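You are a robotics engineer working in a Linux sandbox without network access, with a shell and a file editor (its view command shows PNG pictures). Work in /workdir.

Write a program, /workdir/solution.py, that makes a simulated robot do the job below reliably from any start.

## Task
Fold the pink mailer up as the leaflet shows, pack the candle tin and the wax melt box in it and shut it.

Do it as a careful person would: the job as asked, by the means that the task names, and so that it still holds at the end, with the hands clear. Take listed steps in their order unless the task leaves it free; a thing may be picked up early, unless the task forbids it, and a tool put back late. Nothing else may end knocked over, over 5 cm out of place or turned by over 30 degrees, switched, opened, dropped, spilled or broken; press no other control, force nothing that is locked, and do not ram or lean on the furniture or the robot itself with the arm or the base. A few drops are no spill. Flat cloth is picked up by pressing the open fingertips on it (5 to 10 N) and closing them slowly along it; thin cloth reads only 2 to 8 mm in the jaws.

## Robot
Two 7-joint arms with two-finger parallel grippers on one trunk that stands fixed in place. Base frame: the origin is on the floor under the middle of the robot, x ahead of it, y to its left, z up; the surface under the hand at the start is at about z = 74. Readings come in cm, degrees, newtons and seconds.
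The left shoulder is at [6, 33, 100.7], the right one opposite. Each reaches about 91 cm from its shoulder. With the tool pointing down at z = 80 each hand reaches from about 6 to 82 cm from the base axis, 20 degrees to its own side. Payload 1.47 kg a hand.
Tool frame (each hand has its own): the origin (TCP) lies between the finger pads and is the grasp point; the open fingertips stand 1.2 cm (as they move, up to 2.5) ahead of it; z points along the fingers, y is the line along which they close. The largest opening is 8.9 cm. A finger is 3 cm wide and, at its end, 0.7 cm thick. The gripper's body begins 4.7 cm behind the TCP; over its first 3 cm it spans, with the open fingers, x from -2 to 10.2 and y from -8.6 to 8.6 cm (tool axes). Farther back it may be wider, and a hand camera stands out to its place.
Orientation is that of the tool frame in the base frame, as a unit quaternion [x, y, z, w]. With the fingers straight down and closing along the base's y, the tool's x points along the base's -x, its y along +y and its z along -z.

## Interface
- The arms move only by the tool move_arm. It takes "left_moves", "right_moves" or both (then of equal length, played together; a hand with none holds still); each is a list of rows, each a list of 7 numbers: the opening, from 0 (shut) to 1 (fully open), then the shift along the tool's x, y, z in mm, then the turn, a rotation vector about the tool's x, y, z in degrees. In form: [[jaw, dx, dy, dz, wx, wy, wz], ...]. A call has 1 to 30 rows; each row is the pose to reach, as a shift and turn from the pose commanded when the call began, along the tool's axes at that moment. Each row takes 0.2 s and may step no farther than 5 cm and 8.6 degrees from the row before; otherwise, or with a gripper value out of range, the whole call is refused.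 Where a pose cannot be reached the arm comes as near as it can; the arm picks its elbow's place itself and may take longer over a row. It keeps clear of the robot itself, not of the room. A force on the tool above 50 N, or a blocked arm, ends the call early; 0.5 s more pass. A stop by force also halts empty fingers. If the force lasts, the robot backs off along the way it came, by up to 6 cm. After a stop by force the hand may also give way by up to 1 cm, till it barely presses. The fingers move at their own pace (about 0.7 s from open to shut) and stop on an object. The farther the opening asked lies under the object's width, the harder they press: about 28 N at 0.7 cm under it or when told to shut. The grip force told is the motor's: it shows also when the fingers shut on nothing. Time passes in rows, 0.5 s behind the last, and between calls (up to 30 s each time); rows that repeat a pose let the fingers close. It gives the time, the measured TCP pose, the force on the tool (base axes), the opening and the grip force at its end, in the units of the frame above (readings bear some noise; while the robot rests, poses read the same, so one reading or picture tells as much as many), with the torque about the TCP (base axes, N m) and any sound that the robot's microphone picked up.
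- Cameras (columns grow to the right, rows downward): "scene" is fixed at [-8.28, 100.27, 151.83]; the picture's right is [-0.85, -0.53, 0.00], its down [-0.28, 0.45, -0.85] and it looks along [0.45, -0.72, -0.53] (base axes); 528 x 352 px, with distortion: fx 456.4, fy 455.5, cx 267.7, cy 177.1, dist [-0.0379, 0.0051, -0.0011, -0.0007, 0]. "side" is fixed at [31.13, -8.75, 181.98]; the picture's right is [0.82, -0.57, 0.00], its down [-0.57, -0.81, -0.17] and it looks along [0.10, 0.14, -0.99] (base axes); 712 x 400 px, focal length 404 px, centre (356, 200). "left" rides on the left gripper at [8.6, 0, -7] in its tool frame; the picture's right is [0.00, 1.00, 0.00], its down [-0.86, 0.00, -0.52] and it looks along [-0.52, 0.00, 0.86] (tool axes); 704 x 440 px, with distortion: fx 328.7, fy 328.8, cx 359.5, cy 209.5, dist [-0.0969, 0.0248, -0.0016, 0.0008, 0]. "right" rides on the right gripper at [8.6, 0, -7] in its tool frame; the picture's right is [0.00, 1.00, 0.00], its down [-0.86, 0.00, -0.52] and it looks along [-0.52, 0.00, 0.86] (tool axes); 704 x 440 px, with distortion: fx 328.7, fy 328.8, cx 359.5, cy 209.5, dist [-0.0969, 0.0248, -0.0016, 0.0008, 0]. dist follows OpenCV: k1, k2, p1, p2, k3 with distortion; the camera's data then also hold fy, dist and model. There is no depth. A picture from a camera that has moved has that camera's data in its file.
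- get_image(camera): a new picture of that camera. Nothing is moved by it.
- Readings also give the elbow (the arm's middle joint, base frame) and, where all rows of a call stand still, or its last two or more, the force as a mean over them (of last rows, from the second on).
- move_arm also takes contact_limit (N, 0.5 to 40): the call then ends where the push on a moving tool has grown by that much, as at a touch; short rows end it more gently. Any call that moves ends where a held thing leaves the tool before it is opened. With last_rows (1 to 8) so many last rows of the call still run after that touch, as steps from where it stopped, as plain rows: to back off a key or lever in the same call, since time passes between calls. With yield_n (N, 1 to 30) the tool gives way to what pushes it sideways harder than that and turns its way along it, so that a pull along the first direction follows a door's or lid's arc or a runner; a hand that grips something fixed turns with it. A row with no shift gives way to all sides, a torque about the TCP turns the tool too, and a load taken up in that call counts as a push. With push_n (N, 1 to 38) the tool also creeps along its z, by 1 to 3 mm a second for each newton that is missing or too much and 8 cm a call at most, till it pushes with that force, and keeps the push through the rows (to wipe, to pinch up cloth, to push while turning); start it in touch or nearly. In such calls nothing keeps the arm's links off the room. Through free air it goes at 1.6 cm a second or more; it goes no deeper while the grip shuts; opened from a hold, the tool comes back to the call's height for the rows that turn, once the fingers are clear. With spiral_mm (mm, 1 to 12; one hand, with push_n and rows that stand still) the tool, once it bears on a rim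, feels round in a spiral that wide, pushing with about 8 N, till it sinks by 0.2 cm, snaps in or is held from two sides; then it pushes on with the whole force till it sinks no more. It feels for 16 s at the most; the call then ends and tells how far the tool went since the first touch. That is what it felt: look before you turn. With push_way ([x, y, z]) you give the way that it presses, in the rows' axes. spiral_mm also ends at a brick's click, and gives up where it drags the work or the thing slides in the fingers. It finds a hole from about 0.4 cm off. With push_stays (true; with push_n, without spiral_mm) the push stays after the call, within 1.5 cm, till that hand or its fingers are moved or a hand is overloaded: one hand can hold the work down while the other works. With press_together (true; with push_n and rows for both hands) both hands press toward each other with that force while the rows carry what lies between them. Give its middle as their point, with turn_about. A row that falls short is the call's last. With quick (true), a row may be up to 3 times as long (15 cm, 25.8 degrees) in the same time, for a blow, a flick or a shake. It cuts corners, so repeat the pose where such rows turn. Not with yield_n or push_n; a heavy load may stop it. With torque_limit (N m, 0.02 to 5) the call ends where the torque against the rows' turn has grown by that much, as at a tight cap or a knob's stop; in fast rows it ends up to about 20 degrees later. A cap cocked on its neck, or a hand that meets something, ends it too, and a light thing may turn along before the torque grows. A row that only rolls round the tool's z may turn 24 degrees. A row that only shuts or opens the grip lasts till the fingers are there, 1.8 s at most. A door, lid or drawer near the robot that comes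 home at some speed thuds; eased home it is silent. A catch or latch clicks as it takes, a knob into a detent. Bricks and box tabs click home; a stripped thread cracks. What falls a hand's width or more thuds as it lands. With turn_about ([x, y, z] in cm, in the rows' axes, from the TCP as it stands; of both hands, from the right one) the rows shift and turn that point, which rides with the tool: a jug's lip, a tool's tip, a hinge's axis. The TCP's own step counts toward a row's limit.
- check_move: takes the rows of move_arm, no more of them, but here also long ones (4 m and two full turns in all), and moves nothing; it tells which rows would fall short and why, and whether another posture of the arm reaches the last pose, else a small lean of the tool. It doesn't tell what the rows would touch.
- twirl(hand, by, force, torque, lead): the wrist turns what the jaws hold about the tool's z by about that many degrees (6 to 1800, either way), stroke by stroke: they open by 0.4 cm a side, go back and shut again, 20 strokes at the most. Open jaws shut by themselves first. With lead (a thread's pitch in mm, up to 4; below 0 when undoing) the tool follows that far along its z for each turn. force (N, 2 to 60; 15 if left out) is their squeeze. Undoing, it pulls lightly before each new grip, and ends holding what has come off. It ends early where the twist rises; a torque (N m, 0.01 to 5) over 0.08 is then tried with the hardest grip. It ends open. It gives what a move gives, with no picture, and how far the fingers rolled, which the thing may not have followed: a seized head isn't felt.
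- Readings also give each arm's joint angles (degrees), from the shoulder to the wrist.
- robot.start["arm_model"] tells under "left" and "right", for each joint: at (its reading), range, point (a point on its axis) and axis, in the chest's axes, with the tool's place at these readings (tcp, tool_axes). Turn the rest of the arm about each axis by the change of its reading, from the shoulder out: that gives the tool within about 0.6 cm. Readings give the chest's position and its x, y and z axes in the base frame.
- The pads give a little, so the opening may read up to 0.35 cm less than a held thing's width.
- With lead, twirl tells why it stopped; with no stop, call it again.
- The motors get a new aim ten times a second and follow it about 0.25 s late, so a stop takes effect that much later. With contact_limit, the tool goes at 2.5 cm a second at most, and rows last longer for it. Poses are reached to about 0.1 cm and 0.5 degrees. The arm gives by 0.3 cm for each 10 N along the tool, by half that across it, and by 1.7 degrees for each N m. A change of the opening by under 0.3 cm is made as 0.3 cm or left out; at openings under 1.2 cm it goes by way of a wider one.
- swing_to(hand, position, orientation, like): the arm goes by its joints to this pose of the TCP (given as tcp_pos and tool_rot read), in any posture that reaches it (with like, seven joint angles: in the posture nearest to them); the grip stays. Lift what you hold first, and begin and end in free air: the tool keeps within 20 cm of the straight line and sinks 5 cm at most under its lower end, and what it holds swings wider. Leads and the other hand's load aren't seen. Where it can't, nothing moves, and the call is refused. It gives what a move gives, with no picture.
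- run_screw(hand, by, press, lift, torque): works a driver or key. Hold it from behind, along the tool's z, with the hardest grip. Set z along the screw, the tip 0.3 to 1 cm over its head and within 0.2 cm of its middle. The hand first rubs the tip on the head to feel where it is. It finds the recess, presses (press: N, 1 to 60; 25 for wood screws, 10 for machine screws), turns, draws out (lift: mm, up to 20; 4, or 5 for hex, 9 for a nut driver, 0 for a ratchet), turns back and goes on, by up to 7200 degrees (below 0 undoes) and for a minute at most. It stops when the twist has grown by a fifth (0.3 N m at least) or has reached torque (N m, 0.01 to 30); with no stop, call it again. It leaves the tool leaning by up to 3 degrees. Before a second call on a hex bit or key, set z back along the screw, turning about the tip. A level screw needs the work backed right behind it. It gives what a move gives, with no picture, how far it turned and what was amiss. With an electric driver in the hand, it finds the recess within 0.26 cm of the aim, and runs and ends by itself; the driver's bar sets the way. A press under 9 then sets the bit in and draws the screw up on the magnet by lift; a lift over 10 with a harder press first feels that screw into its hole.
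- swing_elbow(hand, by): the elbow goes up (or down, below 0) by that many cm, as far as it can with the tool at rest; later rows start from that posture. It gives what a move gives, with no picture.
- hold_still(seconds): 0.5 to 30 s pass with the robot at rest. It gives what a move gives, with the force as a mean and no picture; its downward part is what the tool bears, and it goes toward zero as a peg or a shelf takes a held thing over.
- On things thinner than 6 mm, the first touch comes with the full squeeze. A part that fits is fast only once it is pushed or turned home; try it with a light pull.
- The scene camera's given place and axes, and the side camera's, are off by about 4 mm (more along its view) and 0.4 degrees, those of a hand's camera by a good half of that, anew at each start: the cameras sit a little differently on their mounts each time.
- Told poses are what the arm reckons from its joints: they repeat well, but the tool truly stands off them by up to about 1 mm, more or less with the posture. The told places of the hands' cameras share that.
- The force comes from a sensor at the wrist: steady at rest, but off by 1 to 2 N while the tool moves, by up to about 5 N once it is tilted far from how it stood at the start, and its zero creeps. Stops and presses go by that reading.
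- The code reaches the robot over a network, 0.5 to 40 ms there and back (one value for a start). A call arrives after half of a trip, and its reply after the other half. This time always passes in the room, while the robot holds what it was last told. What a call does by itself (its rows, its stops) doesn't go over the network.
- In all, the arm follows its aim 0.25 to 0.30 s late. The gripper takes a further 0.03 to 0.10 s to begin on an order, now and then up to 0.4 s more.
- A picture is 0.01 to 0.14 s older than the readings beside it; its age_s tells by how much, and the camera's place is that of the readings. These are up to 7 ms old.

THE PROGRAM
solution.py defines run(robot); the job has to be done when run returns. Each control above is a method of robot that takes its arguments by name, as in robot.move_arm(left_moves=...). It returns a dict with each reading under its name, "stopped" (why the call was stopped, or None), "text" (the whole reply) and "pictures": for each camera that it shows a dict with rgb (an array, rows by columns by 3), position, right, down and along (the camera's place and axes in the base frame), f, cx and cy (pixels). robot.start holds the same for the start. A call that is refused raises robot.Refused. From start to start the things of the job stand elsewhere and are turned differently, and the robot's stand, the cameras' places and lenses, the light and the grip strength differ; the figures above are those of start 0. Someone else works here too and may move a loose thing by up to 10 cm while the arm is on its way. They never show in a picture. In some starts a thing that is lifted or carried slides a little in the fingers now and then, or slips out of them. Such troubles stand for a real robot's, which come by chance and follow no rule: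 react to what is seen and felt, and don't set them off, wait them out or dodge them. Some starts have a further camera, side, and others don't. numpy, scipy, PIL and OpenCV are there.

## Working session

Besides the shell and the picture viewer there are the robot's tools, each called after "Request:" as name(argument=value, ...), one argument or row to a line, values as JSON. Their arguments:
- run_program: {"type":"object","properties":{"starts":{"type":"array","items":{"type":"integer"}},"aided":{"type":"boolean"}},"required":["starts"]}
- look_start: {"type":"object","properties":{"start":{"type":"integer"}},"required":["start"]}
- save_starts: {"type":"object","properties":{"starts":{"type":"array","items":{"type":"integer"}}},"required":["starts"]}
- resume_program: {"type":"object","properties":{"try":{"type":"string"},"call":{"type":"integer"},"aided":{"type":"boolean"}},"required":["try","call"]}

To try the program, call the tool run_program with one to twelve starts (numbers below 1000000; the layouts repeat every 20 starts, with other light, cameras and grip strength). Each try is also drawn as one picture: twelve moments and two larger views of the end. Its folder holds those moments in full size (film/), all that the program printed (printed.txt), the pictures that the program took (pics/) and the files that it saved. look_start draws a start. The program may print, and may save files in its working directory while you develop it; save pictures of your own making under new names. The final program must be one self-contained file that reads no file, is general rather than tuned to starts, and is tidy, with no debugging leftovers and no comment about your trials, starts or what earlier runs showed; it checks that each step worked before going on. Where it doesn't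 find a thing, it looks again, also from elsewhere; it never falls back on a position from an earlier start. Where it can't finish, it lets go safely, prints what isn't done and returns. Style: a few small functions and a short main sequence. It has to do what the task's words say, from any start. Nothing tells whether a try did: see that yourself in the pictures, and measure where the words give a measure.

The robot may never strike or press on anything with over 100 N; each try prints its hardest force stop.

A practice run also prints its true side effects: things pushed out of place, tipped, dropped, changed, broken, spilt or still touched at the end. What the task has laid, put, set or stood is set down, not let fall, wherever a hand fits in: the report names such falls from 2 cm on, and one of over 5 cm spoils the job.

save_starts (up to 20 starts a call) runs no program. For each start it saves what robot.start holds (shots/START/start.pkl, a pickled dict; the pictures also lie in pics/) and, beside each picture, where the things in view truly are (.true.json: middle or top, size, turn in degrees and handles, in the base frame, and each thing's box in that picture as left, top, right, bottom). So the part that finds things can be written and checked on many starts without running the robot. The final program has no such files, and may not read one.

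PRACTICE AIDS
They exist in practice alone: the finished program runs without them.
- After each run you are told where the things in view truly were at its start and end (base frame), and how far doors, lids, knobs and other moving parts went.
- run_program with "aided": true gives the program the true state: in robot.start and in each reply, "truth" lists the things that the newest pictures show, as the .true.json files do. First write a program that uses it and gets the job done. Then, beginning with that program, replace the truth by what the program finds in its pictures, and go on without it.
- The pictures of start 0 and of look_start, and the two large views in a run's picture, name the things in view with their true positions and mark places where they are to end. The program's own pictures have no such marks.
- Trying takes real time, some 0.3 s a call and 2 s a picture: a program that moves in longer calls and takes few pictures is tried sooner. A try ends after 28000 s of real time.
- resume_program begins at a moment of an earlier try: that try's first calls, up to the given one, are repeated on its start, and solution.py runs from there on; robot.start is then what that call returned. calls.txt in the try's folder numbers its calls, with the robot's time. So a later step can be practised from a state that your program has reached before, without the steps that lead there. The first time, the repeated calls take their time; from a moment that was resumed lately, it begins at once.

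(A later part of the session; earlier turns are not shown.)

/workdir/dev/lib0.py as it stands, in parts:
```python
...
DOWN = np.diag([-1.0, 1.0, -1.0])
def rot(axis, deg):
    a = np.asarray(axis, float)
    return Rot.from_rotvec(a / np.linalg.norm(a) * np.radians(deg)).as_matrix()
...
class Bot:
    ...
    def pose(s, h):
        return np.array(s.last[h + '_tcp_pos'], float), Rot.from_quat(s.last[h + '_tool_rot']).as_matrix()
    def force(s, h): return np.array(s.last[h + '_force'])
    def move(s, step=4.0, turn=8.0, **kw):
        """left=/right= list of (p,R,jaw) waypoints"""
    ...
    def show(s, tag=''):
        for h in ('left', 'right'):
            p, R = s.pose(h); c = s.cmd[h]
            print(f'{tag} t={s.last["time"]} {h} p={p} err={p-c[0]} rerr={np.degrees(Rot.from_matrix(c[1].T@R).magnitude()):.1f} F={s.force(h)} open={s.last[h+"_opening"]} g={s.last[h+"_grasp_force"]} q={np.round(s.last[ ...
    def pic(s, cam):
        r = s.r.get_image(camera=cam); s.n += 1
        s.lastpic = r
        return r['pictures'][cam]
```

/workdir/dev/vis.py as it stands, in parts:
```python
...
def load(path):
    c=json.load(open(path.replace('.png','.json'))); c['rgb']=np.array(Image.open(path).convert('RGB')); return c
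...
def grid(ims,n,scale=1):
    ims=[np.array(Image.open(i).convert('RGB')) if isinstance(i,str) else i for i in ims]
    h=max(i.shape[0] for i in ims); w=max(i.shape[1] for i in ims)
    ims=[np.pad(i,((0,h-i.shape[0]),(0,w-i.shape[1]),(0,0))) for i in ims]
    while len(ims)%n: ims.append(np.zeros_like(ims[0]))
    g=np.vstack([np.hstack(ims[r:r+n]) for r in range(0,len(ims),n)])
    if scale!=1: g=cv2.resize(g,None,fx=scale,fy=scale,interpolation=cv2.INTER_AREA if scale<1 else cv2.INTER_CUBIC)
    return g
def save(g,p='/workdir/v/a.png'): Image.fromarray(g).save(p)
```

View /workdir/v/a.png

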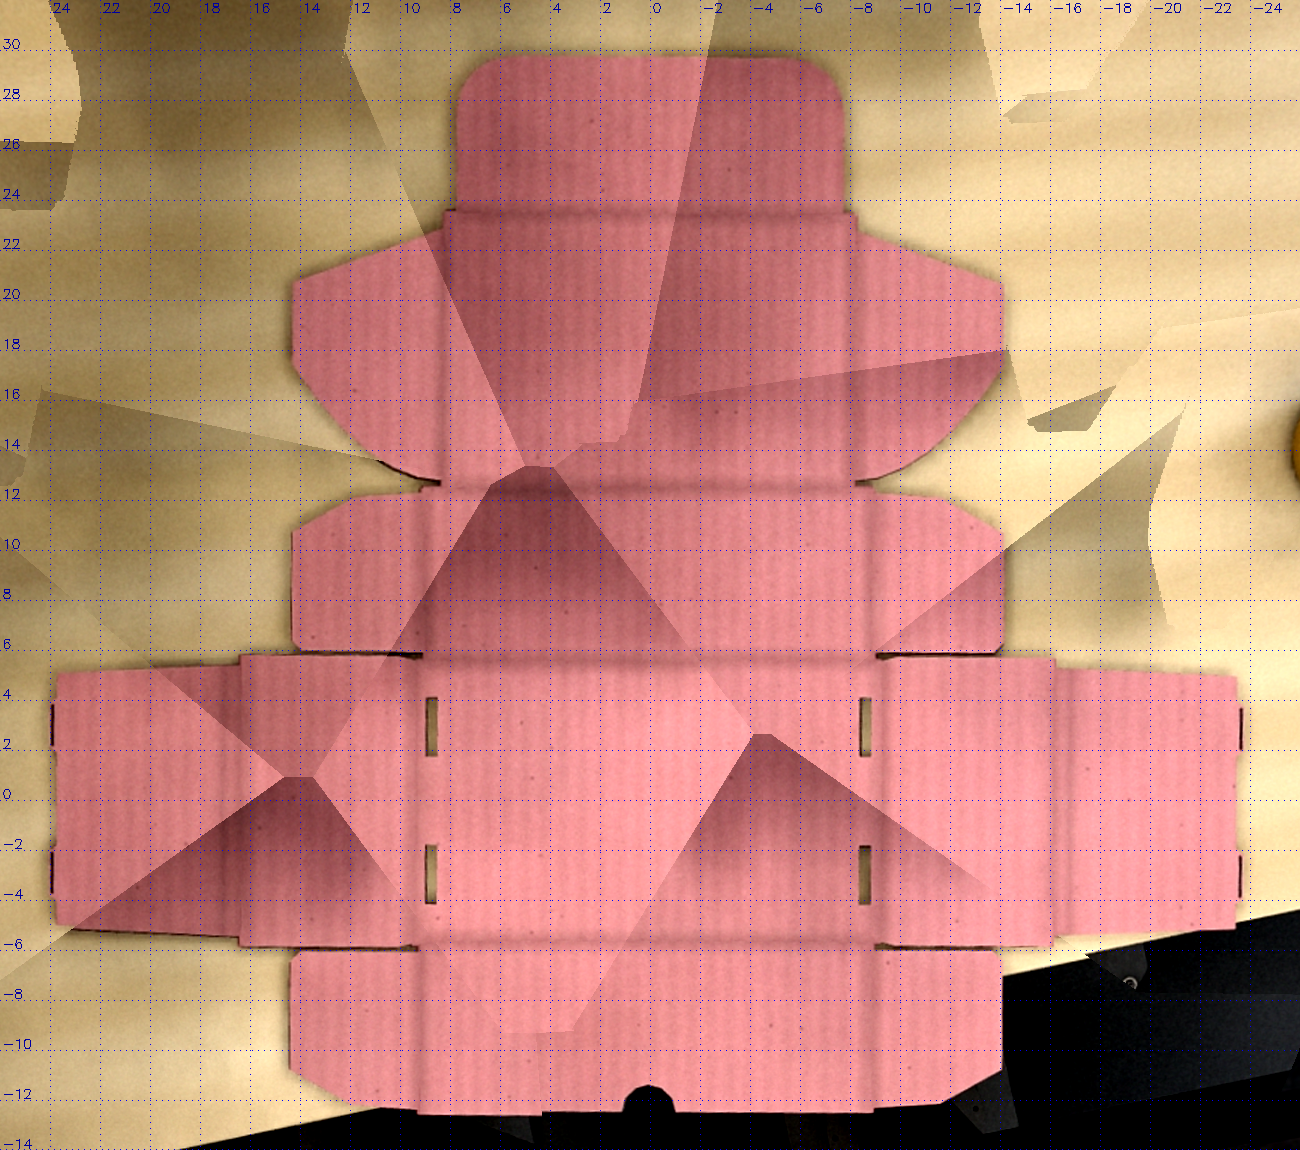

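```bash
cd /workdir
cat >> dev/lib0.py <<'EOF'
def truth(b, cams=('side',)):
    T = {}
    for c in cams:
        b.pic(c)
        for t in b.lastpic.get('truth', []): T[t['name'].replace('pink mailer ', '')] = t
    return T
def angles(b, tag='', cams=('side',)):
    T = truth(b, cams); m = T.get('pink mailer', {})
    short = lambda n: ''.join(w[0] for w in n.split()).upper() if n != 'lid' else 'lid'
    print(tag, f't={b.last["time"]}', m.get('centre'), m.get('yaw'), m.get('tilt'), ' '.join(f'{short(n)}={t["now"]:.0f}' for n, t in sorted(T.items()) if 'now' in t), 'FL', b.force('left'), 'FR', b.force('right'))
    return T
class Frame:
    def __init__(s, x, y, yaw, z=74.0): s.o = np.array([x, y, z], float); s.R = rot(Z, yaw); s.yaw = yaw
    def __call__(s, u, v, h=0.0): return s.o + s.R @ np.array([u, v, h], float)
EOF
cat > dev/e1.py <<'EOF'
def run(robot):
    b = Bot(robot)
    M = Frame(39.6, 17.5, 3)
    R = M.R @ DOWN
    for j in (1.0, 0.75, 0.5, 0.25, 0.0):
        b.move(left=(M(0, 33, 4.0), R, j)); b.move(left=(None,None,j))
        b.move(left=(M(0, 33, 0.5), R, j), contact_limit=3)
        print(j, b.last['left_opening'], b.pose('left')[0], b.force('left'))
    print(b.last['text'])
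    b.move(left=(M(0, 33, 4.0), R, 1.0))
    Rr = M.R @ rot(X, 20) @ DOWN
    b.move(right=(M(0, -3, 8), Rr, 0.0)); b.move(right=(M(0, -3, 3.5), Rr, 0.0))
    b.move(right=(M(0, -3, 1), Rr, 0.0), contact_limit=8); b.show()
    b.move(right=[(None, None, None)]*5, push_n=10, push_stays=True); b.show(); print(b.last['text'])
    angles(b)
EOF
cat dev/lib0.py dev/e1.py > solution.py
```

```text
(no output)
```

Request:
run_program(
  starts=[9],
  aided=true,
)

```text
start 9: the program ran to its end; ended at 29 s after 21 calls; force stops 0; side effects: mailer is still touched; picture: runs/004_start9/film.png
truly, at the start (base frame, cm): pink mailer middle [39.6, 17.5, 74.1], turned -87.0 degrees; candle tin middle [43.9, -16.3, 75.3], turned 21.0 degrees; pink mailer inside top [40.0, 17.5, 74.3], turned -87.0 degrees; wax melt box middle [65.0, -4.6, 75.0], turned -135.0 degrees; pink mailer right inner wall middle [40.7, -2.8, 74.1], turned to 0.0 degrees (shut 90.0, open 0.0); pink mailer left outer wall middle [38.9, 30.2, 74.1], turned to -0.0 degrees (shut 90.0, open 0.0); pink mailer right wall top middle [40.5, 0.9, 74.1], turned to 0.0 degrees (shut 90.0, open 0.0); pink mailer left wall top middle [38.7, 34.0, 74.1], turned to 0.0 degrees (shut 90.0, open 0.0); red pillar candle middle [35.9, -34.0, 77.5], turned 90.0 degrees; pink mailer left front ear middle [30.0, 28.5, 74.1], turned to -0.0 degrees (shut 90.0, open 0.0); pink mailer left back ear middle [47.9, 29.5, 74.1], turned to 0.0 degrees (shut 90.0, open 0.0); pink mailer front wall middle [30.5, 17.0, 74.1], turned to 0.0 degrees (shut 90.0, open 0.0); pink mailer back wall middle [48.7, 18.0, 74.1], turned to -0.0 degrees (shut 90.0, open 0.0); pink mailer left inner wall middle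 [38.5, 37.7, 74.1], turned to 0.0 degrees (shut 90.0, open 0.0); pink mailer right outer wall middle [40.3, 4.7, 74.1], turned to -0.0 degrees (shut 90.0, open 0.0); pink mailer right back ear middle [49.2, 6.5, 74.1], turned to 0.0 degrees (shut 90.0, open 0.0)
truly, at the end (base frame, cm): pink mailer middle [39.7, 17.6, 74.1], turned -87.0 degrees; candle tin middle [43.9, -16.3, 75.3], turned 21.0 degrees; pink mailer inside top [40.1, 17.6, 74.3], turned -87.0 degrees; wax melt box middle [65.0, -4.6, 75.0], turned -135.0 degrees; pink mailer front wall middle [30.7, 17.1, 74.2], turned to 0.0 degrees (shut 90.0, open 0.0); pink mailer back wall middle [48.8, 18.1, 74.1], turned to 0.0 degrees (shut 90.0, open 0.0); pink mailer right outer wall middle [40.4, 4.8, 74.2], turned to 0.0 degrees (shut 90.0, open 0.0); pink mailer right back ear middle [49.3, 6.6, 74.2], turned to 0.0 degrees (shut 90.0, open 0.0); pink mailer right front ear middle [31.4, 5.6, 74.2], turned to 0.0 degrees (shut 90.0, open 0.0); pink mailer left inner wall middle [38.6, 37.9, 74.2], turned to -0.0 degrees (shut 90.0, open 0.0); pink mailer right wall top middle [40.6, 1.0, 74.2], turned to -0.0 degrees (shut 90.0, open 0.0); pink mailer left outer wall middle [39.0, 30.4, 74.2], turned to 0.0 degrees (shut 90.0, open 0.0); pink mailer left wall top middle [38.8, 34.2, 74.2], turned to -0.0 degrees (shut 90.0, open 0.0); pink mailer left back ear middle [48.0, 29.6, 74.2], turned to 0.0 degrees (shut 90.0, open 0.0); pink mailer left front ear middle [30.1, 28.6, 74.2], turned to 0.0 degrees (shut 90.0, open 0.0); pink mailer right inner wall middle [40.8, -2.7, 74.2], turned to -0.0 degrees (shut 90.0, open 0.0)
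truly, parts that move: pink mailer right inner wall turns from 90 (shut) to 0 (open) degrees: 0 at the start, 0 to 0 on the way, -0 at the end; pink mailer left outer wall turns from 90 (shut) to 0 (open) degrees: -0 at the start, -0 to -0 on the way, 0 at the end; pink mailer right wall top turns from 90 (shut) to 0 (open) degrees: 0 at the start, 0 to 0 on the way, -0 at the end; pink mailer left wall top turns from 90 (shut) to 0 (open) degrees: 0 at the start, 0 to 0 on the way, -0 at the end; pink mailer left front ear turns from 90 (shut) to 0 (open) degrees: -0 at the start, -0 to -0 on the way, 0 at the end; pink mailer left back ear turns from 90 (shut) to 0 (open) degrees: 0 at the start, 0 to 0 on the way, 0 at the end; pink mailer front wall turns from 90 (shut) to 0 (open) degrees: 0 at the start, 0 to 0 on the way, 0 at the end; pink mailer back wall turns from 90 (shut) to 0 (open) degrees: -0 at the start, -0 to -0 on the way, 0 at the end
ening: 0.0
left_grasp_force: 23.0
left_joint angles: [67.4, -34.2, -102.5, 146.6, -57.3, 40.7, -164.6]
left_elbow: [4.0, 51.0, 124.29]
right_tcp_pos: [43.99, -14.27, 105.32]
right_tool_rot: [0.0, 1.0, 0.0, -0.001]
right_force: [0.4, 0.3, 0.1]
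right_moment: [-0.03, 0.05, 0.01]
right_opening: 8.9
right_grasp_force: 0.1
right_joint angles: [83.4, -17.8, -49.5, 113.9, -13.7, 78.3, -141.9]
right_elbow: [9.32, -39.09, 129.61]
left joints allow a turn about the tool's z of: [20.0, -360.0]
chest position: [-0.01, -0.0, 100.71]
chest axes: [[1.0, 0.0, 0.0], [0.0, 1.0, 0.0], [0.0, 0.0, 1.0]]
stopped in row 1 (left hand): the force on the tool changed by as much as was asked; the commanded pose now lies on the row's line, as far along as the tool got
  STOP stopped in row 1 (right hand): the force on the tool changed by as much as was asked; the commanded pose now lies on the row's line, as far along as the tool got
 t=27.4 left p=[37.88 50.46 78.  ] err=[0.01 0.01 0.  ] rerr=0.3 F=[-0.3  0.   0. ] open=8.9 g=0.0 q=[  63  -34  -97  147  -54   43 -167]
 t=27.4 right p=[39.86 14.59 76.69] err=[0. 0. 0.] rerr=0.0 F=[-0.1 -0.4  2.2] open=0.0 g=22.9 q=[  78   35  -27  112   57   32 -175]
 t=29.0 left p=[37.87 50.45 78.01] err=[-0.   -0.    0.01] rerr=0.3 F=[-0.3  0.  -0.1] open=8.9 g=0.0 q=[  63  -34  -97  147  -54   43 -167]
 t=29.0 right p=[39.87 14.56 76.61] err=[ 0.01 -0.03 -0.08] rerr=0.2 F=[-1.4 -3.5  9.4] open=0.0 g=23.4 q=[  77   35  -26  112   58   32 -175]
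time: 29.0
left_tcp_pos: [37.87, 50.45, 78.01]
left_tool_rot: [-0.024, 1.0, 0.0, 0.0]
left_force: [-0.3, 0.0, -0.1]
left_mean force: [-0.2, -0.03, -0.04]
left_moment: [0.01, -0.04, -0.01]
left_opening: 8.9
left_grasp_force: 0.0
left_joint angles: [63.3, -34.0, -97.1, 146.7, -54.4, 43.1, -166.9]
left_elbow: [3.11, 50.51, 124.59]
right_tcp_pos: [39.87, 14.56, 76.61]
right_tool_rot: [-0.026, 0.984, 0.175, -0.003]
right_force: [-1.4, -3.5, 9.4]
right_mean force: [-0.91, -2.67, 7.82]
right_still pressing with: 10
right_moment: [-0.05, 0.06, 0.03]
right_opening: 0.0
right_grasp_force: 23.4
right_joint angles: [77.3, 35.3, -26.3, 111.7, 57.7, 31.5, -174.8]
right_elbow: [12.81, -13.29, 121.91]
right joints allow a turn about the tool's z of: [350.0, -80.0]
chest position: [-0.02, -0.01, 100.71]
chest axes: [[1.0, 0.0, 0.0002], [0.0, 1.0, 0.0001], [-0.0002, -0.0001, 1.0]]
 t=29.0 [39.7, 17.6, 74.1] -87.0 0 BW=0 FW=0 LBE=0 LFE=0 LIW=-0 LOW=0 LWT=-0 RBE=0 RFE=0 RIW=-0 ROW=0 RWT=-0 FL [-0.3  0.  -0.1] FR [-1.4 -3.5  9.4]
```

```bash
cd /workdir; head -12 runs/004_start9/printed.txt | cut -c1-200; cat runs/004_start9/calls.txt | tail -8; python3 -c "
from PIL import Image
print(Image.open('runs/004_start9/film.png').size, Image.open('runs/004_start9/film/'+sorted(__import__('os').listdir('runs/004_start9/film'))[-1]).size)"
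```

```text
  STOP stopped in row 1 (left hand): the force on the tool changed by as much as was asked; the commanded pose now lies on the row's line, as far along as the tool got
1.0 8.9 [37.95 50.44 75.22] [-0.3 -0.2  0.8]
  STOP stopped in row 1 (left hand): the force on the tool changed by as much as was asked; the commanded pose now lies on the row's line, as far along as the tool got
0.75 6.59 [37.75 50.5  76.01] [-0.2  0.4 -0.8]
  STOP stopped in row 1 (left hand): the force on the tool changed by as much as was asked; the commanded pose now lies on the row's line, as far along as the tool got
0.5 4.42 [37.94 50.44 76.36] [-0.3  0.5  1.2]
  STOP stopped in row 1 (left hand): the force on the tool changed by as much as was asked; the commanded pose now lies on the row's line, as far along as the tool got
0.25 2.21 [37.87 50.38 76.51] [-0.2  0.3  0.9]
  STOP stopped in row 1 (left hand): the force on the tool changed by as much as was asked; the commanded pose now lies on the row's line, as far along as the tool got
0.0 0.0 [37.86 50.49 76.42] [-0.5  0.2  1. ]
time: 20.6
left_tcp_pos: [37.86, 50.49, 76.42]
14 19.0 s move_arm
15 20.6 s move_arm
16 22.0 s move_arm
17 24.9 s move_arm
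18 25.9 s move_arm
19 27.4 s move_arm
20 29.0 s move_arm
21 29.1 s get_image
(1280, 1000) (640, 400)
```

View /workdir/runs/004_start9/film.png

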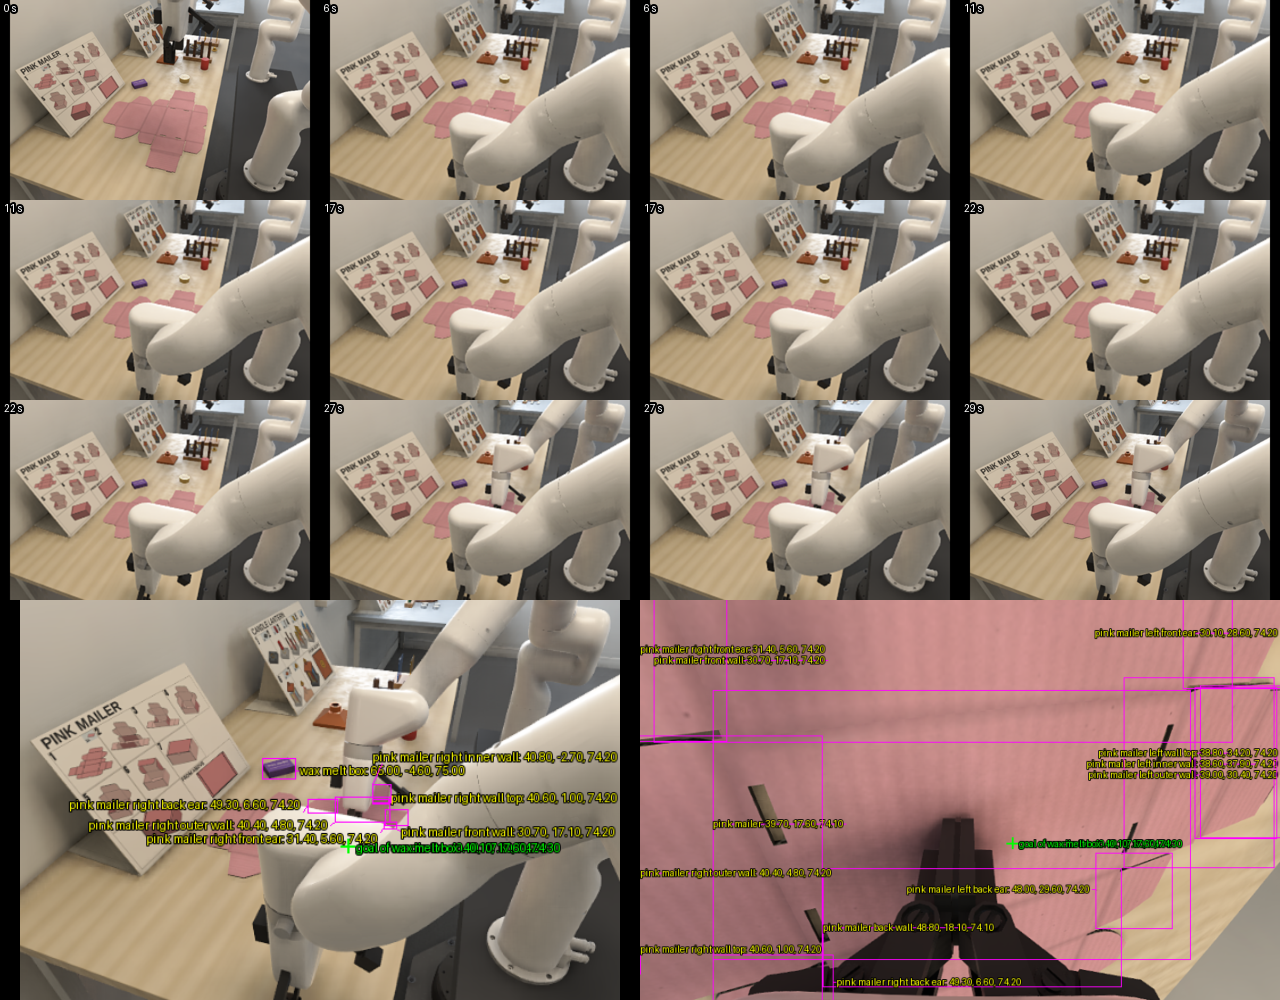

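```bash
cd /workdir; cat >> dev/lib0.py <<'EOF'
def tiplen(j): return float(np.interp(j, [0, .125, .25, .375, .5, .625, .75, .875, 1], [2.44, 2.5, 2.51, 2.46, 2.36, 2.21, 2.0, 1.68, 1.22]))
def at(P, R, j, side=0, back=0.0, out=0.0, x=0.0):
    """pose that puts the pad's tip edge of finger `side` at P"""
    return (np.asarray(P) - R @ np.array([x, side * (j * 4.44 + out), tiplen(j) - back]), R, j)
def point(b, h, side=0):
    p, R = b.pose(h); j = b.last[h + '_opening'] / 8.88
    return p + R @ np.array([0, side * j * 4.44, tiplen(j)])
EOF
cat > dev/e1.py <<'EOF'
def run(robot):
    b = Bot(robot)
    M = Frame(39.6, 17.5, 3)
    L = lambda P: M.R.T @ (P - M.o)
    Rr = M.R @ rot(Z, 20) @ rot(X, 20) @ DOWN
    R = M.R @ rot(X, -8) @ DOWN; j = 0.5
    b.move(right=at(M(0, -3, 6), Rr, 0.0), left=at(M(0, 25, 5), R, j, 1))
    b.move(right=at(M(0, -3, 1), Rr, 0.0), left=at(M(0, 25, 1), R, j, 1))
    b.move(right=at(M(0, -3, -1), Rr, 0.0), contact_limit=5)
    b.move(right=[(None, None, None)]*5, push_n=15, push_stays=True, push_way=list(Rr.T @ -Z))
    b.move(left=at(M(0, 25, -0.5), R, j, 1), contact_limit=2)
    P = L(point(b, 'left', 1)); print('table', P, b.force('left'))
    angles(b)
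    h0 = P[2] + 0.03
    b.move(left=at(M(0, 25, h0), R, j, 1))
    b.move(left=at(M(0, 23, h0), R, j, 1), contact_limit=2, step=0.1)
    P = L(point(b, 'left', 1)); print('edge', P, b.force('left'))
    angles(b); b.pic('left')
    v0 = P[1]
    for h, dv in [(0.3, 0.1), (0.6, 0.15), (1.0, 0.25), (1.5, 0.4), (2.0, 0.6), (3, 1.1), (4, 1.8)]:
        b.move(left=at(M(0, v0 - dv, h), R, j, 1), step=0.2)
        angles(b, f'h={h}')
    b.pic('left'); b.pic('right')
EOF
cat dev/lib0.py dev/e1.py > solution.py
```

```text
(no output)
```

Request:
run_program(
  starts=[9],
  aided=true,
)

```text
start 9: the program ran to its end; ended at 22 s after 26 calls; force stops 0; side effects: mailer is still touched; picture: runs/005_start9/film.png
truly, at the start (base frame, cm): pink mailer middle [39.6, 17.5, 74.1], turned -87.0 degrees; candle tin middle [43.9, -16.3, 75.3], turned 21.0 degrees; pink mailer inside top [40.0, 17.5, 74.3], turned -87.0 degrees; wax melt box middle [65.0, -4.6, 75.0], turned -135.0 degrees; pink mailer right inner wall middle [40.7, -2.8, 74.1], turned to 0.0 degrees (shut 90.0, open 0.0); pink mailer left outer wall middle [38.9, 30.2, 74.1], turned to -0.0 degrees (shut 90.0, open 0.0); pink mailer right wall top middle [40.5, 0.9, 74.1], turned to 0.0 degrees (shut 90.0, open 0.0); pink mailer left wall top middle [38.7, 34.0, 74.1], turned to 0.0 degrees (shut 90.0, open 0.0); red pillar candle middle [35.9, -34.0, 77.5], turned 90.0 degrees; pink mailer left front ear middle [30.0, 28.5, 74.1], turned to -0.0 degrees (shut 90.0, open 0.0); pink mailer left back ear middle [47.9, 29.5, 74.1], turned to 0.0 degrees (shut 90.0, open 0.0); pink mailer front wall middle [30.5, 17.0, 74.1], turned to 0.0 degrees (shut 90.0, open 0.0);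 pink mailer back wall middle [48.7, 18.0, 74.1], turned to -0.0 degrees (shut 90.0, open 0.0); pink mailer left inner wall middle [38.5, 37.7, 74.1], turned to 0.0 degrees (shut 90.0, open 0.0); pink mailer right outer wall middle [40.3, 4.7, 74.1], turned to -0.0 degrees (shut 90.0, open 0.0); pink mailer right back ear middle [49.2, 6.5, 74.1], turned to 0.0 degrees (shut 90.0, open 0.0)
truly, at the end (base frame, cm): pink mailer middle [39.7, 17.6, 74.1], turned -87.0 degrees; candle tin middle [43.9, -16.3, 75.3], turned 21.0 degrees; pink mailer inside top [40.1, 17.6, 74.3], turned -87.0 degrees; wax melt box middle [65.0, -4.6, 75.0], turned -135.0 degrees; pink mailer left inner wall middle [38.6, 37.8, 74.2], turned to -0.0 degrees (shut 90.0, open 0.0); pink mailer left wall top middle [38.8, 34.1, 74.2], turned to -0.0 degrees (shut 90.0, open 0.0); pink mailer right outer wall middle [40.4, 4.8, 74.1], turned to 0.0 degrees (shut 90.0, open 0.0); pink mailer back wall middle [48.8, 18.1, 74.1], turned to 0.0 degrees (shut 90.0, open 0.0); pink mailer left outer wall middle [39.0, 30.3, 74.1], turned to 0.0 degrees (shut 90.0, open 0.0); pink mailer front wall middle [30.6, 17.1, 74.2], turned to 0.0 degrees (shut 90.0, open 0.0); pink mailer right back ear middle [49.3, 6.6, 74.2], turned to 0.0 degrees (shut 90.0, open 0.0); pink mailer right front ear middle [31.4, 5.6, 74.2], turned to 0.0 degrees (shut 90.0, open 0.0); pink mailer right wall top middle [40.6, 1.0, 74.2], turned to -0.0 degrees (shut 90.0, open 0.0); pink mailer left back ear middle [48.0, 29.5, 74.2], turned to 0.0 degrees (shut 90.0, open 0.0); pink mailer left front ear middle [30.1, 28.6, 74.2], turned to 0.0 degrees (shut 90.0, open 0.0); pink mailer right inner wall middle [40.8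, -2.7, 74.2], turned to -0.0 degrees (shut 90.0, open 0.0)
truly, parts that move: pink mailer right inner wall turns from 90 (shut) to 0 (open) degrees: 0 at the start, 0 to 0 on the way, -0 at the end; pink mailer left outer wall turns from 90 (shut) to 0 (open) degrees: -0 at the start, -0 to -0 on the way, 0 at the end; pink mailer right wall top turns from 90 (shut) to 0 (open) degrees: 0 at the start, 0 to 0 on the way, -0 at the end; pink mailer left wall top turns from 90 (shut) to 0 (open) degrees: 0 at the start, 0 to 0 on the way, -0 at the end; pink mailer left front ear turns from 90 (shut) to 0 (open) degrees: -0 at the start, -0 to -0 on the way, 0 at the end; pink mailer left back ear turns from 90 (shut) to 0 (open) degrees: 0 at the start, 0 to 0 on the way, 0 at the end; pink mailer front wall turns from 90 (shut) to 0 (open) degrees: 0 at the start, 0 to 0 on the way, 0 at the end; pink mailer back wall turns from 90 (shut) to 0 (open) degrees: -0 at the start, -0 to -0 on the way, 0 at the end
  STOP stopped in row 1 (right hand): the force on the tool changed by as much as was asked; the commanded pose now lies on the row's line, as far along as the tool got
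  STOP stopped in row 1 (left hand): the force on the tool changed by as much as was asked; the commanded pose now lies on the row's line, as far along as the tool got
table [-0.02 25.    0.07] [-0.1 -0.1  0.6]
 t=8.7 [39.7, 17.5, 74.1] -87.0 0 BW=0 FW=0 LBE=0 LFE=0 LIW=-0 LOW=0 LWT=-0 RBE=0 RFE=0 RIW=-0 ROW=0 RWT=-0 FL [-0.1 -0.1  0.6] FR [-3.7 -4.2 14.8]
  STOP stopped in row 10 (left hand): the force on the tool changed by as much as was asked; the commanded pose now lies on the row's line, as far along as the tool got
edge [-0.05 24.18  0.09] [-0.2  0.3  0. ]
 t=12.1 [39.7, 17.5, 74.1] -87.0 0 BW=0 FW=0 LBE=0 LFE=0 LIW=-0 LOW=0 LWT=-0 RBE=0 RFE=0 RIW=-0 ROW=0 RWT=-0 FL [-0.2  0.3  0. ] FR [-3.5 -4.1 15. ]
h=0.3 t=13.2 [39.7, 17.5, 74.1] -87.0 0 BW=0 FW=0 LBE=0 LFE=0 LIW=-0 LOW=0 LWT=-0 RBE=0 RFE=0 RIW=-0 ROW=0 RWT=-0 FL [-0.3  0.1 -0.1] FR [-3.4 -4.  14.8]
h=0.6 t=14.2 [39.7, 17.5, 74.1] -87.0 0 BW=0 FW=0 LBE=0 LFE=0 LIW=-0 LOW=0 LWT=-0 RBE=0 RFE=0 RIW=-0 ROW=0 RWT=-0 FL [ 0.   0.  -0.1] FR [-3.5 -3.9 14.9]
h=1.0 t=15.4 [39.7, 17.6, 74.1] -87.0 0 BW=0 FW=0 LBE=0 LFE=0 LIW=-0 LOW=0 LWT=-0 RBE=0 RFE=0 RIW=-0 ROW=0 RWT=-0 FL [-0.2  0.  -0.4] FR [-3.5 -4.  15. ]
h=1.5 t=16.7 [39.7, 17.6, 74.1] -87.0 0 BW=0 FW=0 LBE=0 LFE=0 LIW=-0 LOW=0 LWT=-0 RBE=0 RFE=0 RIW=-0 ROW=0 RWT=-0 FL [-0.2  0.1 -0.2] FR [-3.5 -3.8 14.8]
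h=2.0 t=17.9 [39.7, 17.6, 74.1] -87.0 0 BW=0 FW=0 LBE=0 LFE=0 LIW=-0 LOW=0 LWT=-0 RBE=0 RFE=0 RIW=-0 ROW=0 RWT=-0 FL [ 0.   0.  -0.1] FR [-3.3 -3.8 14.6]
h=3 t=19.8 [39.7, 17.6, 74.1] -87.0 0 BW=0 FW=0 LBE=0 LFE=0 LIW=-0 LOW=0 LWT=-0 RBE=0 RFE=0 RIW=-0 ROW=0 RWT=-0 FL [-0.2  0.2 -0.3] FR [-3.4 -3.6 14.7]
h=4 t=21.9 [39.7, 17.6, 74.1] -87.0 0 BW=0 FW=0 LBE=0 LFE=0 LIW=-0 LOW=0 LWT=-0 RBE=0 RFE=0 RIW=-0 ROW=0 RWT=-0 FL [ 0.   0.1 -0.2] FR [-3.2 -3.5 14.6]
```

```bash
cd /workdir; python3 -c "
import sys; sys.path.insert(0,'dev')
from vis import *
f=sorted(glob.glob('runs/005_start9/pics/*_left.png'))[1:]
print(f)
save(grid([load(x)['rgb'][::-1,::-1] for x in f],2,1))
"; cat runs/005_start9/calls.txt | head -14
```

```text
['runs/005_start9/pics/012_left.png', 'runs/005_start9/pics/028_left.png']
1 3.4 s move_arm
2 4.4 s move_arm
3 5.7 s move_arm
4 7.3 s move_arm
5 8.7 s move_arm
6 8.7 s get_image
7 9.5 s move_arm
8 12.1 s move_arm
9 12.1 s get_image
10 12.1 s get_image
11 13.2 s move_arm
12 13.2 s get_image
13 14.2 s move_arm
14 14.2 s get_image
```

View /workdir/v/a.png

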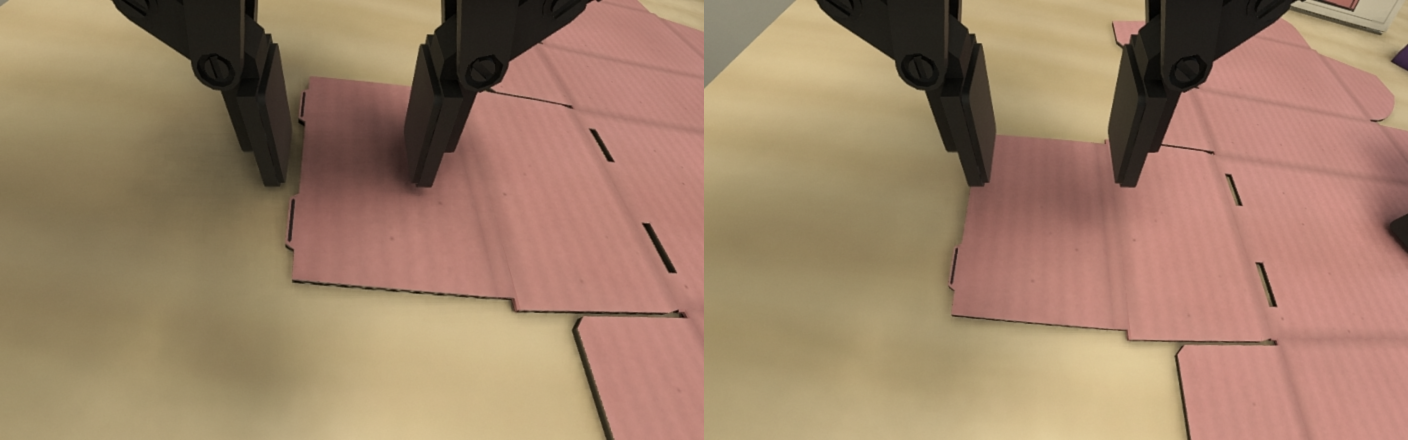

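```bash
cd /workdir; cat > dev/e1.py <<'EOF'
def run(robot):
    b = Bot(robot)
    M = Frame(39.6, 17.5, 3)
    L = lambda P: M.R.T @ (P - M.o)
    R = M.R @ rot(X, -8) @ DOWN; j = 0.5; b.jaw['left'] = j
    for v in np.arange(24.0, 23.0, -0.07):
        b.move(left=[at(M(0, v, 0.09), R, j, 1)] * 2)
        print(round(v, 2), L(point(b, 'left', 1)), b.force('left'), b.force('right'))
        if b.force('left')[1] > 3: break
    v0 = v
    for h, dv in [(0.3, 0.02), (0.6, 0.06), (1.0, 0.15), (1.5, 0.3), (2.0, 0.5), (3, 1.0), (4, 1.7)]:
        b.move(left=at(M(0, v0 - dv, h), R, j, 1), step=0.2)
        print(h, b.force('left'))
        if h in (0.6, 1.5, 4): angles(b, f'h={h}', ('left',))
EOF
cat dev/lib0.py dev/e1.py > solution.py
```

```text
(no output)
```

Request:
resume_program(
  try="runs/005_start9",
  call=8,
  aided=true,
)

```text
start 9: the program ran to its end; ended at 31 s after 19 calls; force stops 0; side effects: mailer is still touched; mailer left inner is still touched; picture: runs/006_start9/film.png
truly, at the start (base frame, cm): pink mailer middle [39.6, 17.5, 74.1], turned -87.0 degrees; candle tin middle [43.9, -16.3, 75.3], turned 21.0 degrees; pink mailer inside top [40.0, 17.5, 74.3], turned -87.0 degrees; wax melt box middle [65.0, -4.6, 75.0], turned -135.0 degrees; pink mailer right inner wall middle [40.7, -2.8, 74.1], turned to 0.0 degrees (shut 90.0, open 0.0); pink mailer left outer wall middle [38.9, 30.2, 74.1], turned to -0.0 degrees (shut 90.0, open 0.0); pink mailer right wall top middle [40.5, 0.9, 74.1], turned to 0.0 degrees (shut 90.0, open 0.0); pink mailer left wall top middle [38.7, 34.0, 74.1], turned to 0.0 degrees (shut 90.0, open 0.0); red pillar candle middle [35.9, -34.0, 77.5], turned 90.0 degrees;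 pink mailer left front ear middle [30.0, 28.5, 74.1], turned to -0.0 degrees (shut 90.0, open 0.0); pink mailer left back ear middle [47.9, 29.5, 74.1], turned to 0.0 degrees (shut 90.0, open 0.0); pink mailer front wall middle [30.5, 17.0, 74.1], turned to 0.0 degrees (shut 90.0, open 0.0); pink mailer back wall middle [48.7, 18.0, 74.1], turned to -0.0 degrees (shut 90.0, open 0.0); pink mailer left inner wall middle [38.5, 37.7, 74.1], turned to 0.0 degrees (shut 90.0, open 0.0); pink mailer right outer wall middle [40.3, 4.7, 74.1], turned to -0.0 degrees (shut 90.0, open 0.0); pink mailer right back ear middle [49.2, 6.5, 74.1], turned to 0.0 degrees (shut 90.0, open 0.0)
truly, at the end (base frame, cm): pink mailer middle [39.7, 17.5, 74.1], turned -87.0 degrees; candle tin middle [43.9, -16.3, 75.3], turned 21.0 degrees; pink mailer inside top [40.1, 17.6, 74.3], turned -87.0 degrees; wax melt box middle [65.0, -4.6, 75.0], turned -135.0 degrees; pink mailer left inner wall middle [38.6, 37.1, 76.3], turned to 21.7 degrees (shut 90.0, open 0.0); pink mailer left wall top middle [38.8, 34.1, 74.2], turned to 14.5 degrees (shut 90.0, open 0.0); pink mailer right outer wall middle [40.4, 4.8, 74.1], turned to 0.0 degrees (shut 90.0, open 0.0); pink mailer back wall middle [48.8, 18.0, 74.1], turned to 0.0 degrees (shut 90.0, open 0.0); pink mailer left outer wall middle [39.0, 30.3, 74.1], turned to -0.0 degrees (shut 90.0, open 0.0); pink mailer front wall middle [30.7, 17.0, 74.2], turned to 0.0 degrees (shut 90.0, open 0.0); pink mailer right back ear middle [49.3, 6.5, 74.2], turned to 0.0 degrees (shut 90.0, open 0.0); pink mailer right front ear middle [31.4, 5.6, 74.2], turned to 0.0 degrees (shut 90.0, open 0.0); pink mailer right wall top middle [40.6, 1.0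, 74.2], turned to -0.0 degrees (shut 90.0, open 0.0); pink mailer left back ear middle [48.0, 29.5, 74.2], turned to 0.0 degrees (shut 90.0, open 0.0); pink mailer left front ear middle [30.1, 28.5, 74.2], turned to 0.0 degrees (shut 90.0, open 0.0); pink mailer right inner wall middle [40.8, -2.7, 74.2], turned to -0.0 degrees (shut 90.0, open 0.0)
truly, parts that move: pink mailer right inner wall turns from 90 (shut) to 0 (open) degrees: 0 at the start, 0 to 0 on the way, -0 at the end; pink mailer left outer wall turns from 90 (shut) to 0 (open) degrees: -0 at the start, -0 to 1.4 on the way, -0 at the end; pink mailer right wall top turns from 90 (shut) to 0 (open) degrees: 0 at the start, 0 to 0 on the way, -0 at the end; pink mailer left wall top turns from 90 (shut) to 0 (open) degrees: 0 at the start, 0 to 14.5 on the way, 14.5 at the end; pink mailer left front ear turns from 90 (shut) to 0 (open) degrees: -0 at the start, -0 to -0 on the way, 0 at the end; pink mailer left back ear turns from 90 (shut) to 0 (open) degrees: 0 at the start, 0 to 0 on the way, 0 at the end; pink mailer front wall turns from 90 (shut) to 0 (open) degrees: 0 at the start, 0 to 0 on the way, 0 at the end; pink mailer back wall turns from 90 (shut) to 0 (open) degrees: -0 at the start, -0 to -0 on the way, 0 at the end
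24.0 [ 0.03 24.05  0.08] [ 0.   0.3 -0.2] [-3.5 -4.  14.8]
23.93 [ 0.04 23.94  0.1 ] [-0.1  0.1 -0.1] [-3.5 -4.  14.8]
23.86 [ 0.05 23.94  0.09] [-0.2  0.2 -0.1] [-3.4 -3.8 14.8]
23.79 [ 0.06 23.82  0.12] [-0.2  0.   0. ] [-3.5 -4.  14.7]
23.72 [ 0.06 23.72  0.12] [-0.3  0.2 -0.2] [-3.3 -3.8 14.7]
23.65 [ 0.06 23.73  0.12] [-0.5  0.1 -0.1] [-3.3 -3.6 14.6]
23.58 [ 0.09 23.63  0.1 ] [-0.1  0.3  0.1] [-3.3 -3.4 14.4]
23.51 [ 0.08 23.62  0.12] [-0.7  2.5 -0.1] [-3.3 -3.7 14.8]
23.44 [ 0.05 23.64  0.17] [ 0.7  3.2 -0.1] [-3.3 -3.7 14.7]
0.3 [0.6 3.3 0. ]
0.6 [0.2 4.6 0. ]
h=0.6 t=23.1 [39.7, 17.6, 74.1] -87.0 0 BW=0 FW=0 LBE=0 LFE=0 LIW=1 LOW=1 LWT=1 RBE=0 RFE=0 RIW=-0 ROW=0 RWT=-0 FL [0.2 4.6 0. ] FR [-3.2 -3.6 14.7]
1.0 [0.1 4.9 0.2]
1.5 [0.  5.6 0.2]
h=1.5 t=25.5 [39.7, 17.6, 74.1] -87.0 0 BW=0 FW=0 LBE=0 LFE=0 LIW=4 LOW=1 LWT=4 RBE=0 RFE=0 RIW=-0 ROW=0 RWT=-0 FL [0.  5.6 0.2] FR [-3.3 -3.8 14.7]
2.0 [-1.2  6.6  0.6]
3 [-2.1  7.3  1.8]
4 [-1.5  7.9  3.8]
h=4 t=30.6 [39.7, 17.5, 74.1] -87.0 0 BW=0 FW=0 LBE=0 LFE=0 LIW=22 LOW=-0 LWT=14 RBE=0 RFE=0 RIW=-0 ROW=0 RWT=-0 FL [-1.5  7.9  3.8] FR [-3.  -3.8 14.7]
```

```bash
cd /workdir; tail -3 runs/006_start9/calls.txt; cat > dev/e1.py <<'EOF'
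import time
def run(robot):
    b = Bot(robot); t0 = time.time()
    M = Frame(39.65, 17.55, 3)
    L = lambda P: M.R.T @ (P - M.o)
    R = M.R @ rot(X, -8) @ DOWN; j = 0.5; b.jaw['left'] = j
    b.move(left=at(M(0, 26, 4), R, j, 1))
    angles(b, 'released', ('left',)); print(time.time() - t0)
    b.last = robot.hold_still(seconds=3); print(time.time() - t0)
    angles(b, 'later', ('left',)); print(time.time() - t0)
    R = M.R @ rot(X, -8) @ DOWN
    b.move(left=at(M(0, 25, 0.1), R, j, 1))
EOF
cat dev/lib0.py dev/e1.py > solution.py
```

```text
25 28.6 s move_arm
26 30.6 s move_arm
27 30.6 s get_image
```

```bash
cd /workdir; cat > dev/e1.py <<'EOF'
import time
def run(robot):
    b = Bot(robot); t0 = time.time()
    M = Frame(39.65, 17.55, 3)
    L = lambda P: M.R.T @ (P - M.o)
    T = lambda a: M.R @ rot(X, -a) @ DOWN
    j = 0.5; b.jaw['left'] = j
    b.move(left=at(M(0, 22.2, 4.2), T(45), j, 1))
    angles(b, 'rolled', ('left',)); print(time.time() - t0)
    b.move(left=at(M(0, 20.6, 3.4), T(45), j, 1), step=0.5)
    angles(b, 'in', ('left',)); print(time.time() - t0)
    arc = lambda a, r: M(0, 9.33 + r * np.cos(np.radians(a)), 0.15 + r * np.sin(np.radians(a)))
    for a in (30, 50, 70):
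        b.move(left=at(arc(a, 11.7), T(50 - a / 2), j, 1), step=1.2)
        angles(b, f'arc {a}', ('left',)); print(time.time() - t0)
    b.move(left=at(arc(70, 11.7) + M.R @ [0, 3, 0], T(15), 1, 1), step=1.2)
    b.move(left=at(M(0, 24, 18), T(15), 1, 1))
    angles(b, 'released', ('left',)); print(time.time() - t0)
    b.last = robot.hold_still(seconds=3); print(time.time() - t0)
    angles(b, 'later', ('left',)); print(time.time() - t0)
EOF
cat dev/lib0.py dev/e1.py > solution.py
```

```text
(no output)
```

Request:
resume_program(
  try="runs/006_start9",
  call=27,
  aided=true,
)

```text
start 9: the program ran to its end; ended at 44 s after 15 calls; force stops 0; side effects: mailer is still touched; picture: runs/007_start9/film.png
truly, at the start (base frame, cm): pink mailer middle [39.6, 17.5, 74.1], turned -87.0 degrees; candle tin middle [43.9, -16.3, 75.3], turned 21.0 degrees; pink mailer inside top [40.0, 17.5, 74.3], turned -87.0 degrees; wax melt box middle [65.0, -4.6, 75.0], turned -135.0 degrees; pink mailer right inner wall middle [40.7, -2.8, 74.1], turned to 0.0 degrees (shut 90.0, open 0.0); pink mailer left outer wall middle [38.9, 30.2, 74.1], turned to -0.0 degrees (shut 90.0, open 0.0); pink mailer right wall top middle [40.5, 0.9, 74.1], turned to 0.0 degrees (shut 90.0, open 0.0); pink mailer left wall top middle [38.7, 34.0, 74.1], turned to 0.0 degrees (shut 90.0, open 0.0); red pillar candle middle [35.9, -34.0, 77.5], turned 90.0 degrees; pink mailer left front ear middle [30.0, 28.5, 74.1], turned to -0.0 degrees (shut 90.0, open 0.0); pink mailer left back ear middle [47.9, 29.5, 74.1], turned to 0.0 degrees (shut 90.0, open 0.0); pink mailer front wall middle [30.5, 17.0, 74.1], turned to 0.0 degrees (shut 90.0, open 0.0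); pink mailer back wall middle [48.7, 18.0, 74.1], turned to -0.0 degrees (shut 90.0, open 0.0); pink mailer left inner wall middle [38.5, 37.7, 74.1], turned to 0.0 degrees (shut 90.0, open 0.0); pink mailer right outer wall middle [40.3, 4.7, 74.1], turned to -0.0 degrees (shut 90.0, open 0.0); pink mailer right back ear middle [49.2, 6.5, 74.1], turned to 0.0 degrees (shut 90.0, open 0.0)
truly, at the end (base frame, cm): pink mailer middle [40.1, 16.1, 74.1], turned -87.0 degrees; candle tin middle [43.9, -16.3, 75.3], turned 21.0 degrees; pink mailer inside top [40.5, 16.2, 74.3], turned -87.0 degrees; wax melt box middle [65.0, -4.6, 75.0], turned -135.0 degrees; pink mailer back wall middle [49.2, 16.7, 74.1], turned to 0.0 degrees (shut 90.0, open 0.0); pink mailer front wall middle [31.0, 15.6, 74.2], turned to 0.2 degrees (shut 90.0, open 0.0); pink mailer right outer wall middle [40.8, 3.4, 74.1], turned to 0.0 degrees (shut 90.0, open 0.0); pink mailer right back ear middle [49.7, 5.2, 74.2], turned to 0.1 degrees (shut 90.0, open 0.0); pink mailer right front ear middle [31.8, 4.1, 74.2], turned to 0.1 degrees (shut 90.0, open 0.0); pink mailer right wall top middle [41.0, -0.4, 74.2], turned to -0.0 degrees (shut 90.0, open 0.0); pink mailer left outer wall middle [39.3, 28.9, 74.2], turned to 0.2 degrees (shut 90.0, open 0.0); pink mailer left back ear middle [48.3, 28.2, 74.2], turned to 0.0 degrees (shut 90.0, open 0.0); pink mailer left front ear middle [30.4, 27.1, 74.2], turned to 0.0 degrees (shut 90.0, open 0.0); pink mailer right inner wall middle [41.3, -4.1, 74.2], turned to 0.0 degrees (shut 90.0, open 0.0); pink mailer lid middle [58.1, 17.2, 74.1], turned to -0.0 degrees (shut 90.0, open 0.0); pink mailer left wall top middle [39.1, 32.7, 74.2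], turned to -1.7 degrees (shut 90.0, open 0.0)
truly, parts that move: pink mailer right inner wall turns from 90 (shut) to 0 (open) degrees: 0 at the start, 0 to 0 on the way, 0 at the end; pink mailer left outer wall turns from 90 (shut) to 0 (open) degrees: -0 at the start, -0.1 to 1.4 on the way, 0.2 at the end; pink mailer right wall top turns from 90 (shut) to 0 (open) degrees: 0 at the start, 0 to 0 on the way, -0 at the end; pink mailer left wall top turns from 90 (shut) to 0 (open) degrees: 0 at the start, -1.7 to 14.5 on the way, -1.7 at the end; pink mailer left front ear turns from 90 (shut) to 0 (open) degrees: -0 at the start, -0 to -0 on the way, 0 at the end; pink mailer left back ear turns from 90 (shut) to 0 (open) degrees: 0 at the start, 0 to 0 on the way, 0 at the end; pink mailer front wall turns from 90 (shut) to 0 (open) degrees: 0 at the start, 0 to 0.2 on the way, 0.2 at the end; pink mailer back wall turns from 90 (shut) to 0 (open) degrees: -0 at the start, -0 to -0 on the way, 0 at the end
rolled t=32.2 [39.7, 17.5, 74.1] -87.0 0 BW=0 FW=0 LBE=0 LFE=0 LIW=22 LOW=-0 LWT=13 RBE=0 RFE=0 RIW=-0 ROW=0 RWT=-0 FL [0.  5.6 2. ] FR [-2.6 -3.4 14.5]
6.693978309631348
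in t=33.7 [40.0, 16.1, 74.1] -87.0 0 BW=0 FW=0 LBE=0 LFE=0 LIW=19 LOW=-0 LWT=8 RBE=0 RFE=0 RIW=0 ROW=0 RWT=-0 FL [-2.4 13.4  5.5] FR [-1.  -6.1 14.8]
12.325732231140137
arc 30 t=34.9 [40.1, 16.1, 74.1] -87.0 0 BW=0 FW=0 LBE=0 LFE=0 LIW=9 LOW=0 LWT=-2 RBE=0 RFE=0 RIW=0 ROW=0 RWT=-0 FL [ 0.3 -0.5 -0.3] FR [-0.8 -5.  13.7]
16.93268871307373
arc 50 t=36.4 [40.1, 16.1, 74.1] -87.0 0 BW=0 FW=0 LBE=0 LFE=0 LIW=9 LOW=0 LWT=-2 RBE=0 RFE=0 RIW=0 ROW=0 RWT=-0 FL [-0.2  0.2 -0.2] FR [-0.6 -5.  13.7]
21.463899612426758
arc 70 t=37.8 [40.1, 16.1, 74.1] -87.0 0 BW=0 FW=0 LBE=0 LFE=0 LIW=9 LOW=0 LWT=-2 RBE=0 RFE=0 RIW=0 ROW=0 RWT=-0 FL [ 0.1 -0.2 -0.2] FR [-0.6 -4.6 13.5]
26.51707696914673
released t=40.4 [40.1, 16.1, 74.1] -87.0 0 BW=0 FW=0 LBE=0 LFE=0 LOW=0 LWT=-2 lid=-0 RBE=0 RFE=0 RIW=0 ROW=0 RWT=-0 FL [-0.2  0.1 -0.1] FR [-1.2 -6.1 15.3]
32.49091911315918
37.59281945228577
later t=44.0 [40.1, 16.1, 74.1] -87.0 0 BW=0 FW=0 LBE=0 LFE=0 LOW=0 LWT=-2 lid=-0 RBE=0 RFE=0 RIW=0 ROW=0 RWT=-0 FL [-0.2  0.1 -0.1] FR [-1.1 -5.3 14.7]
39.15532183647156
```

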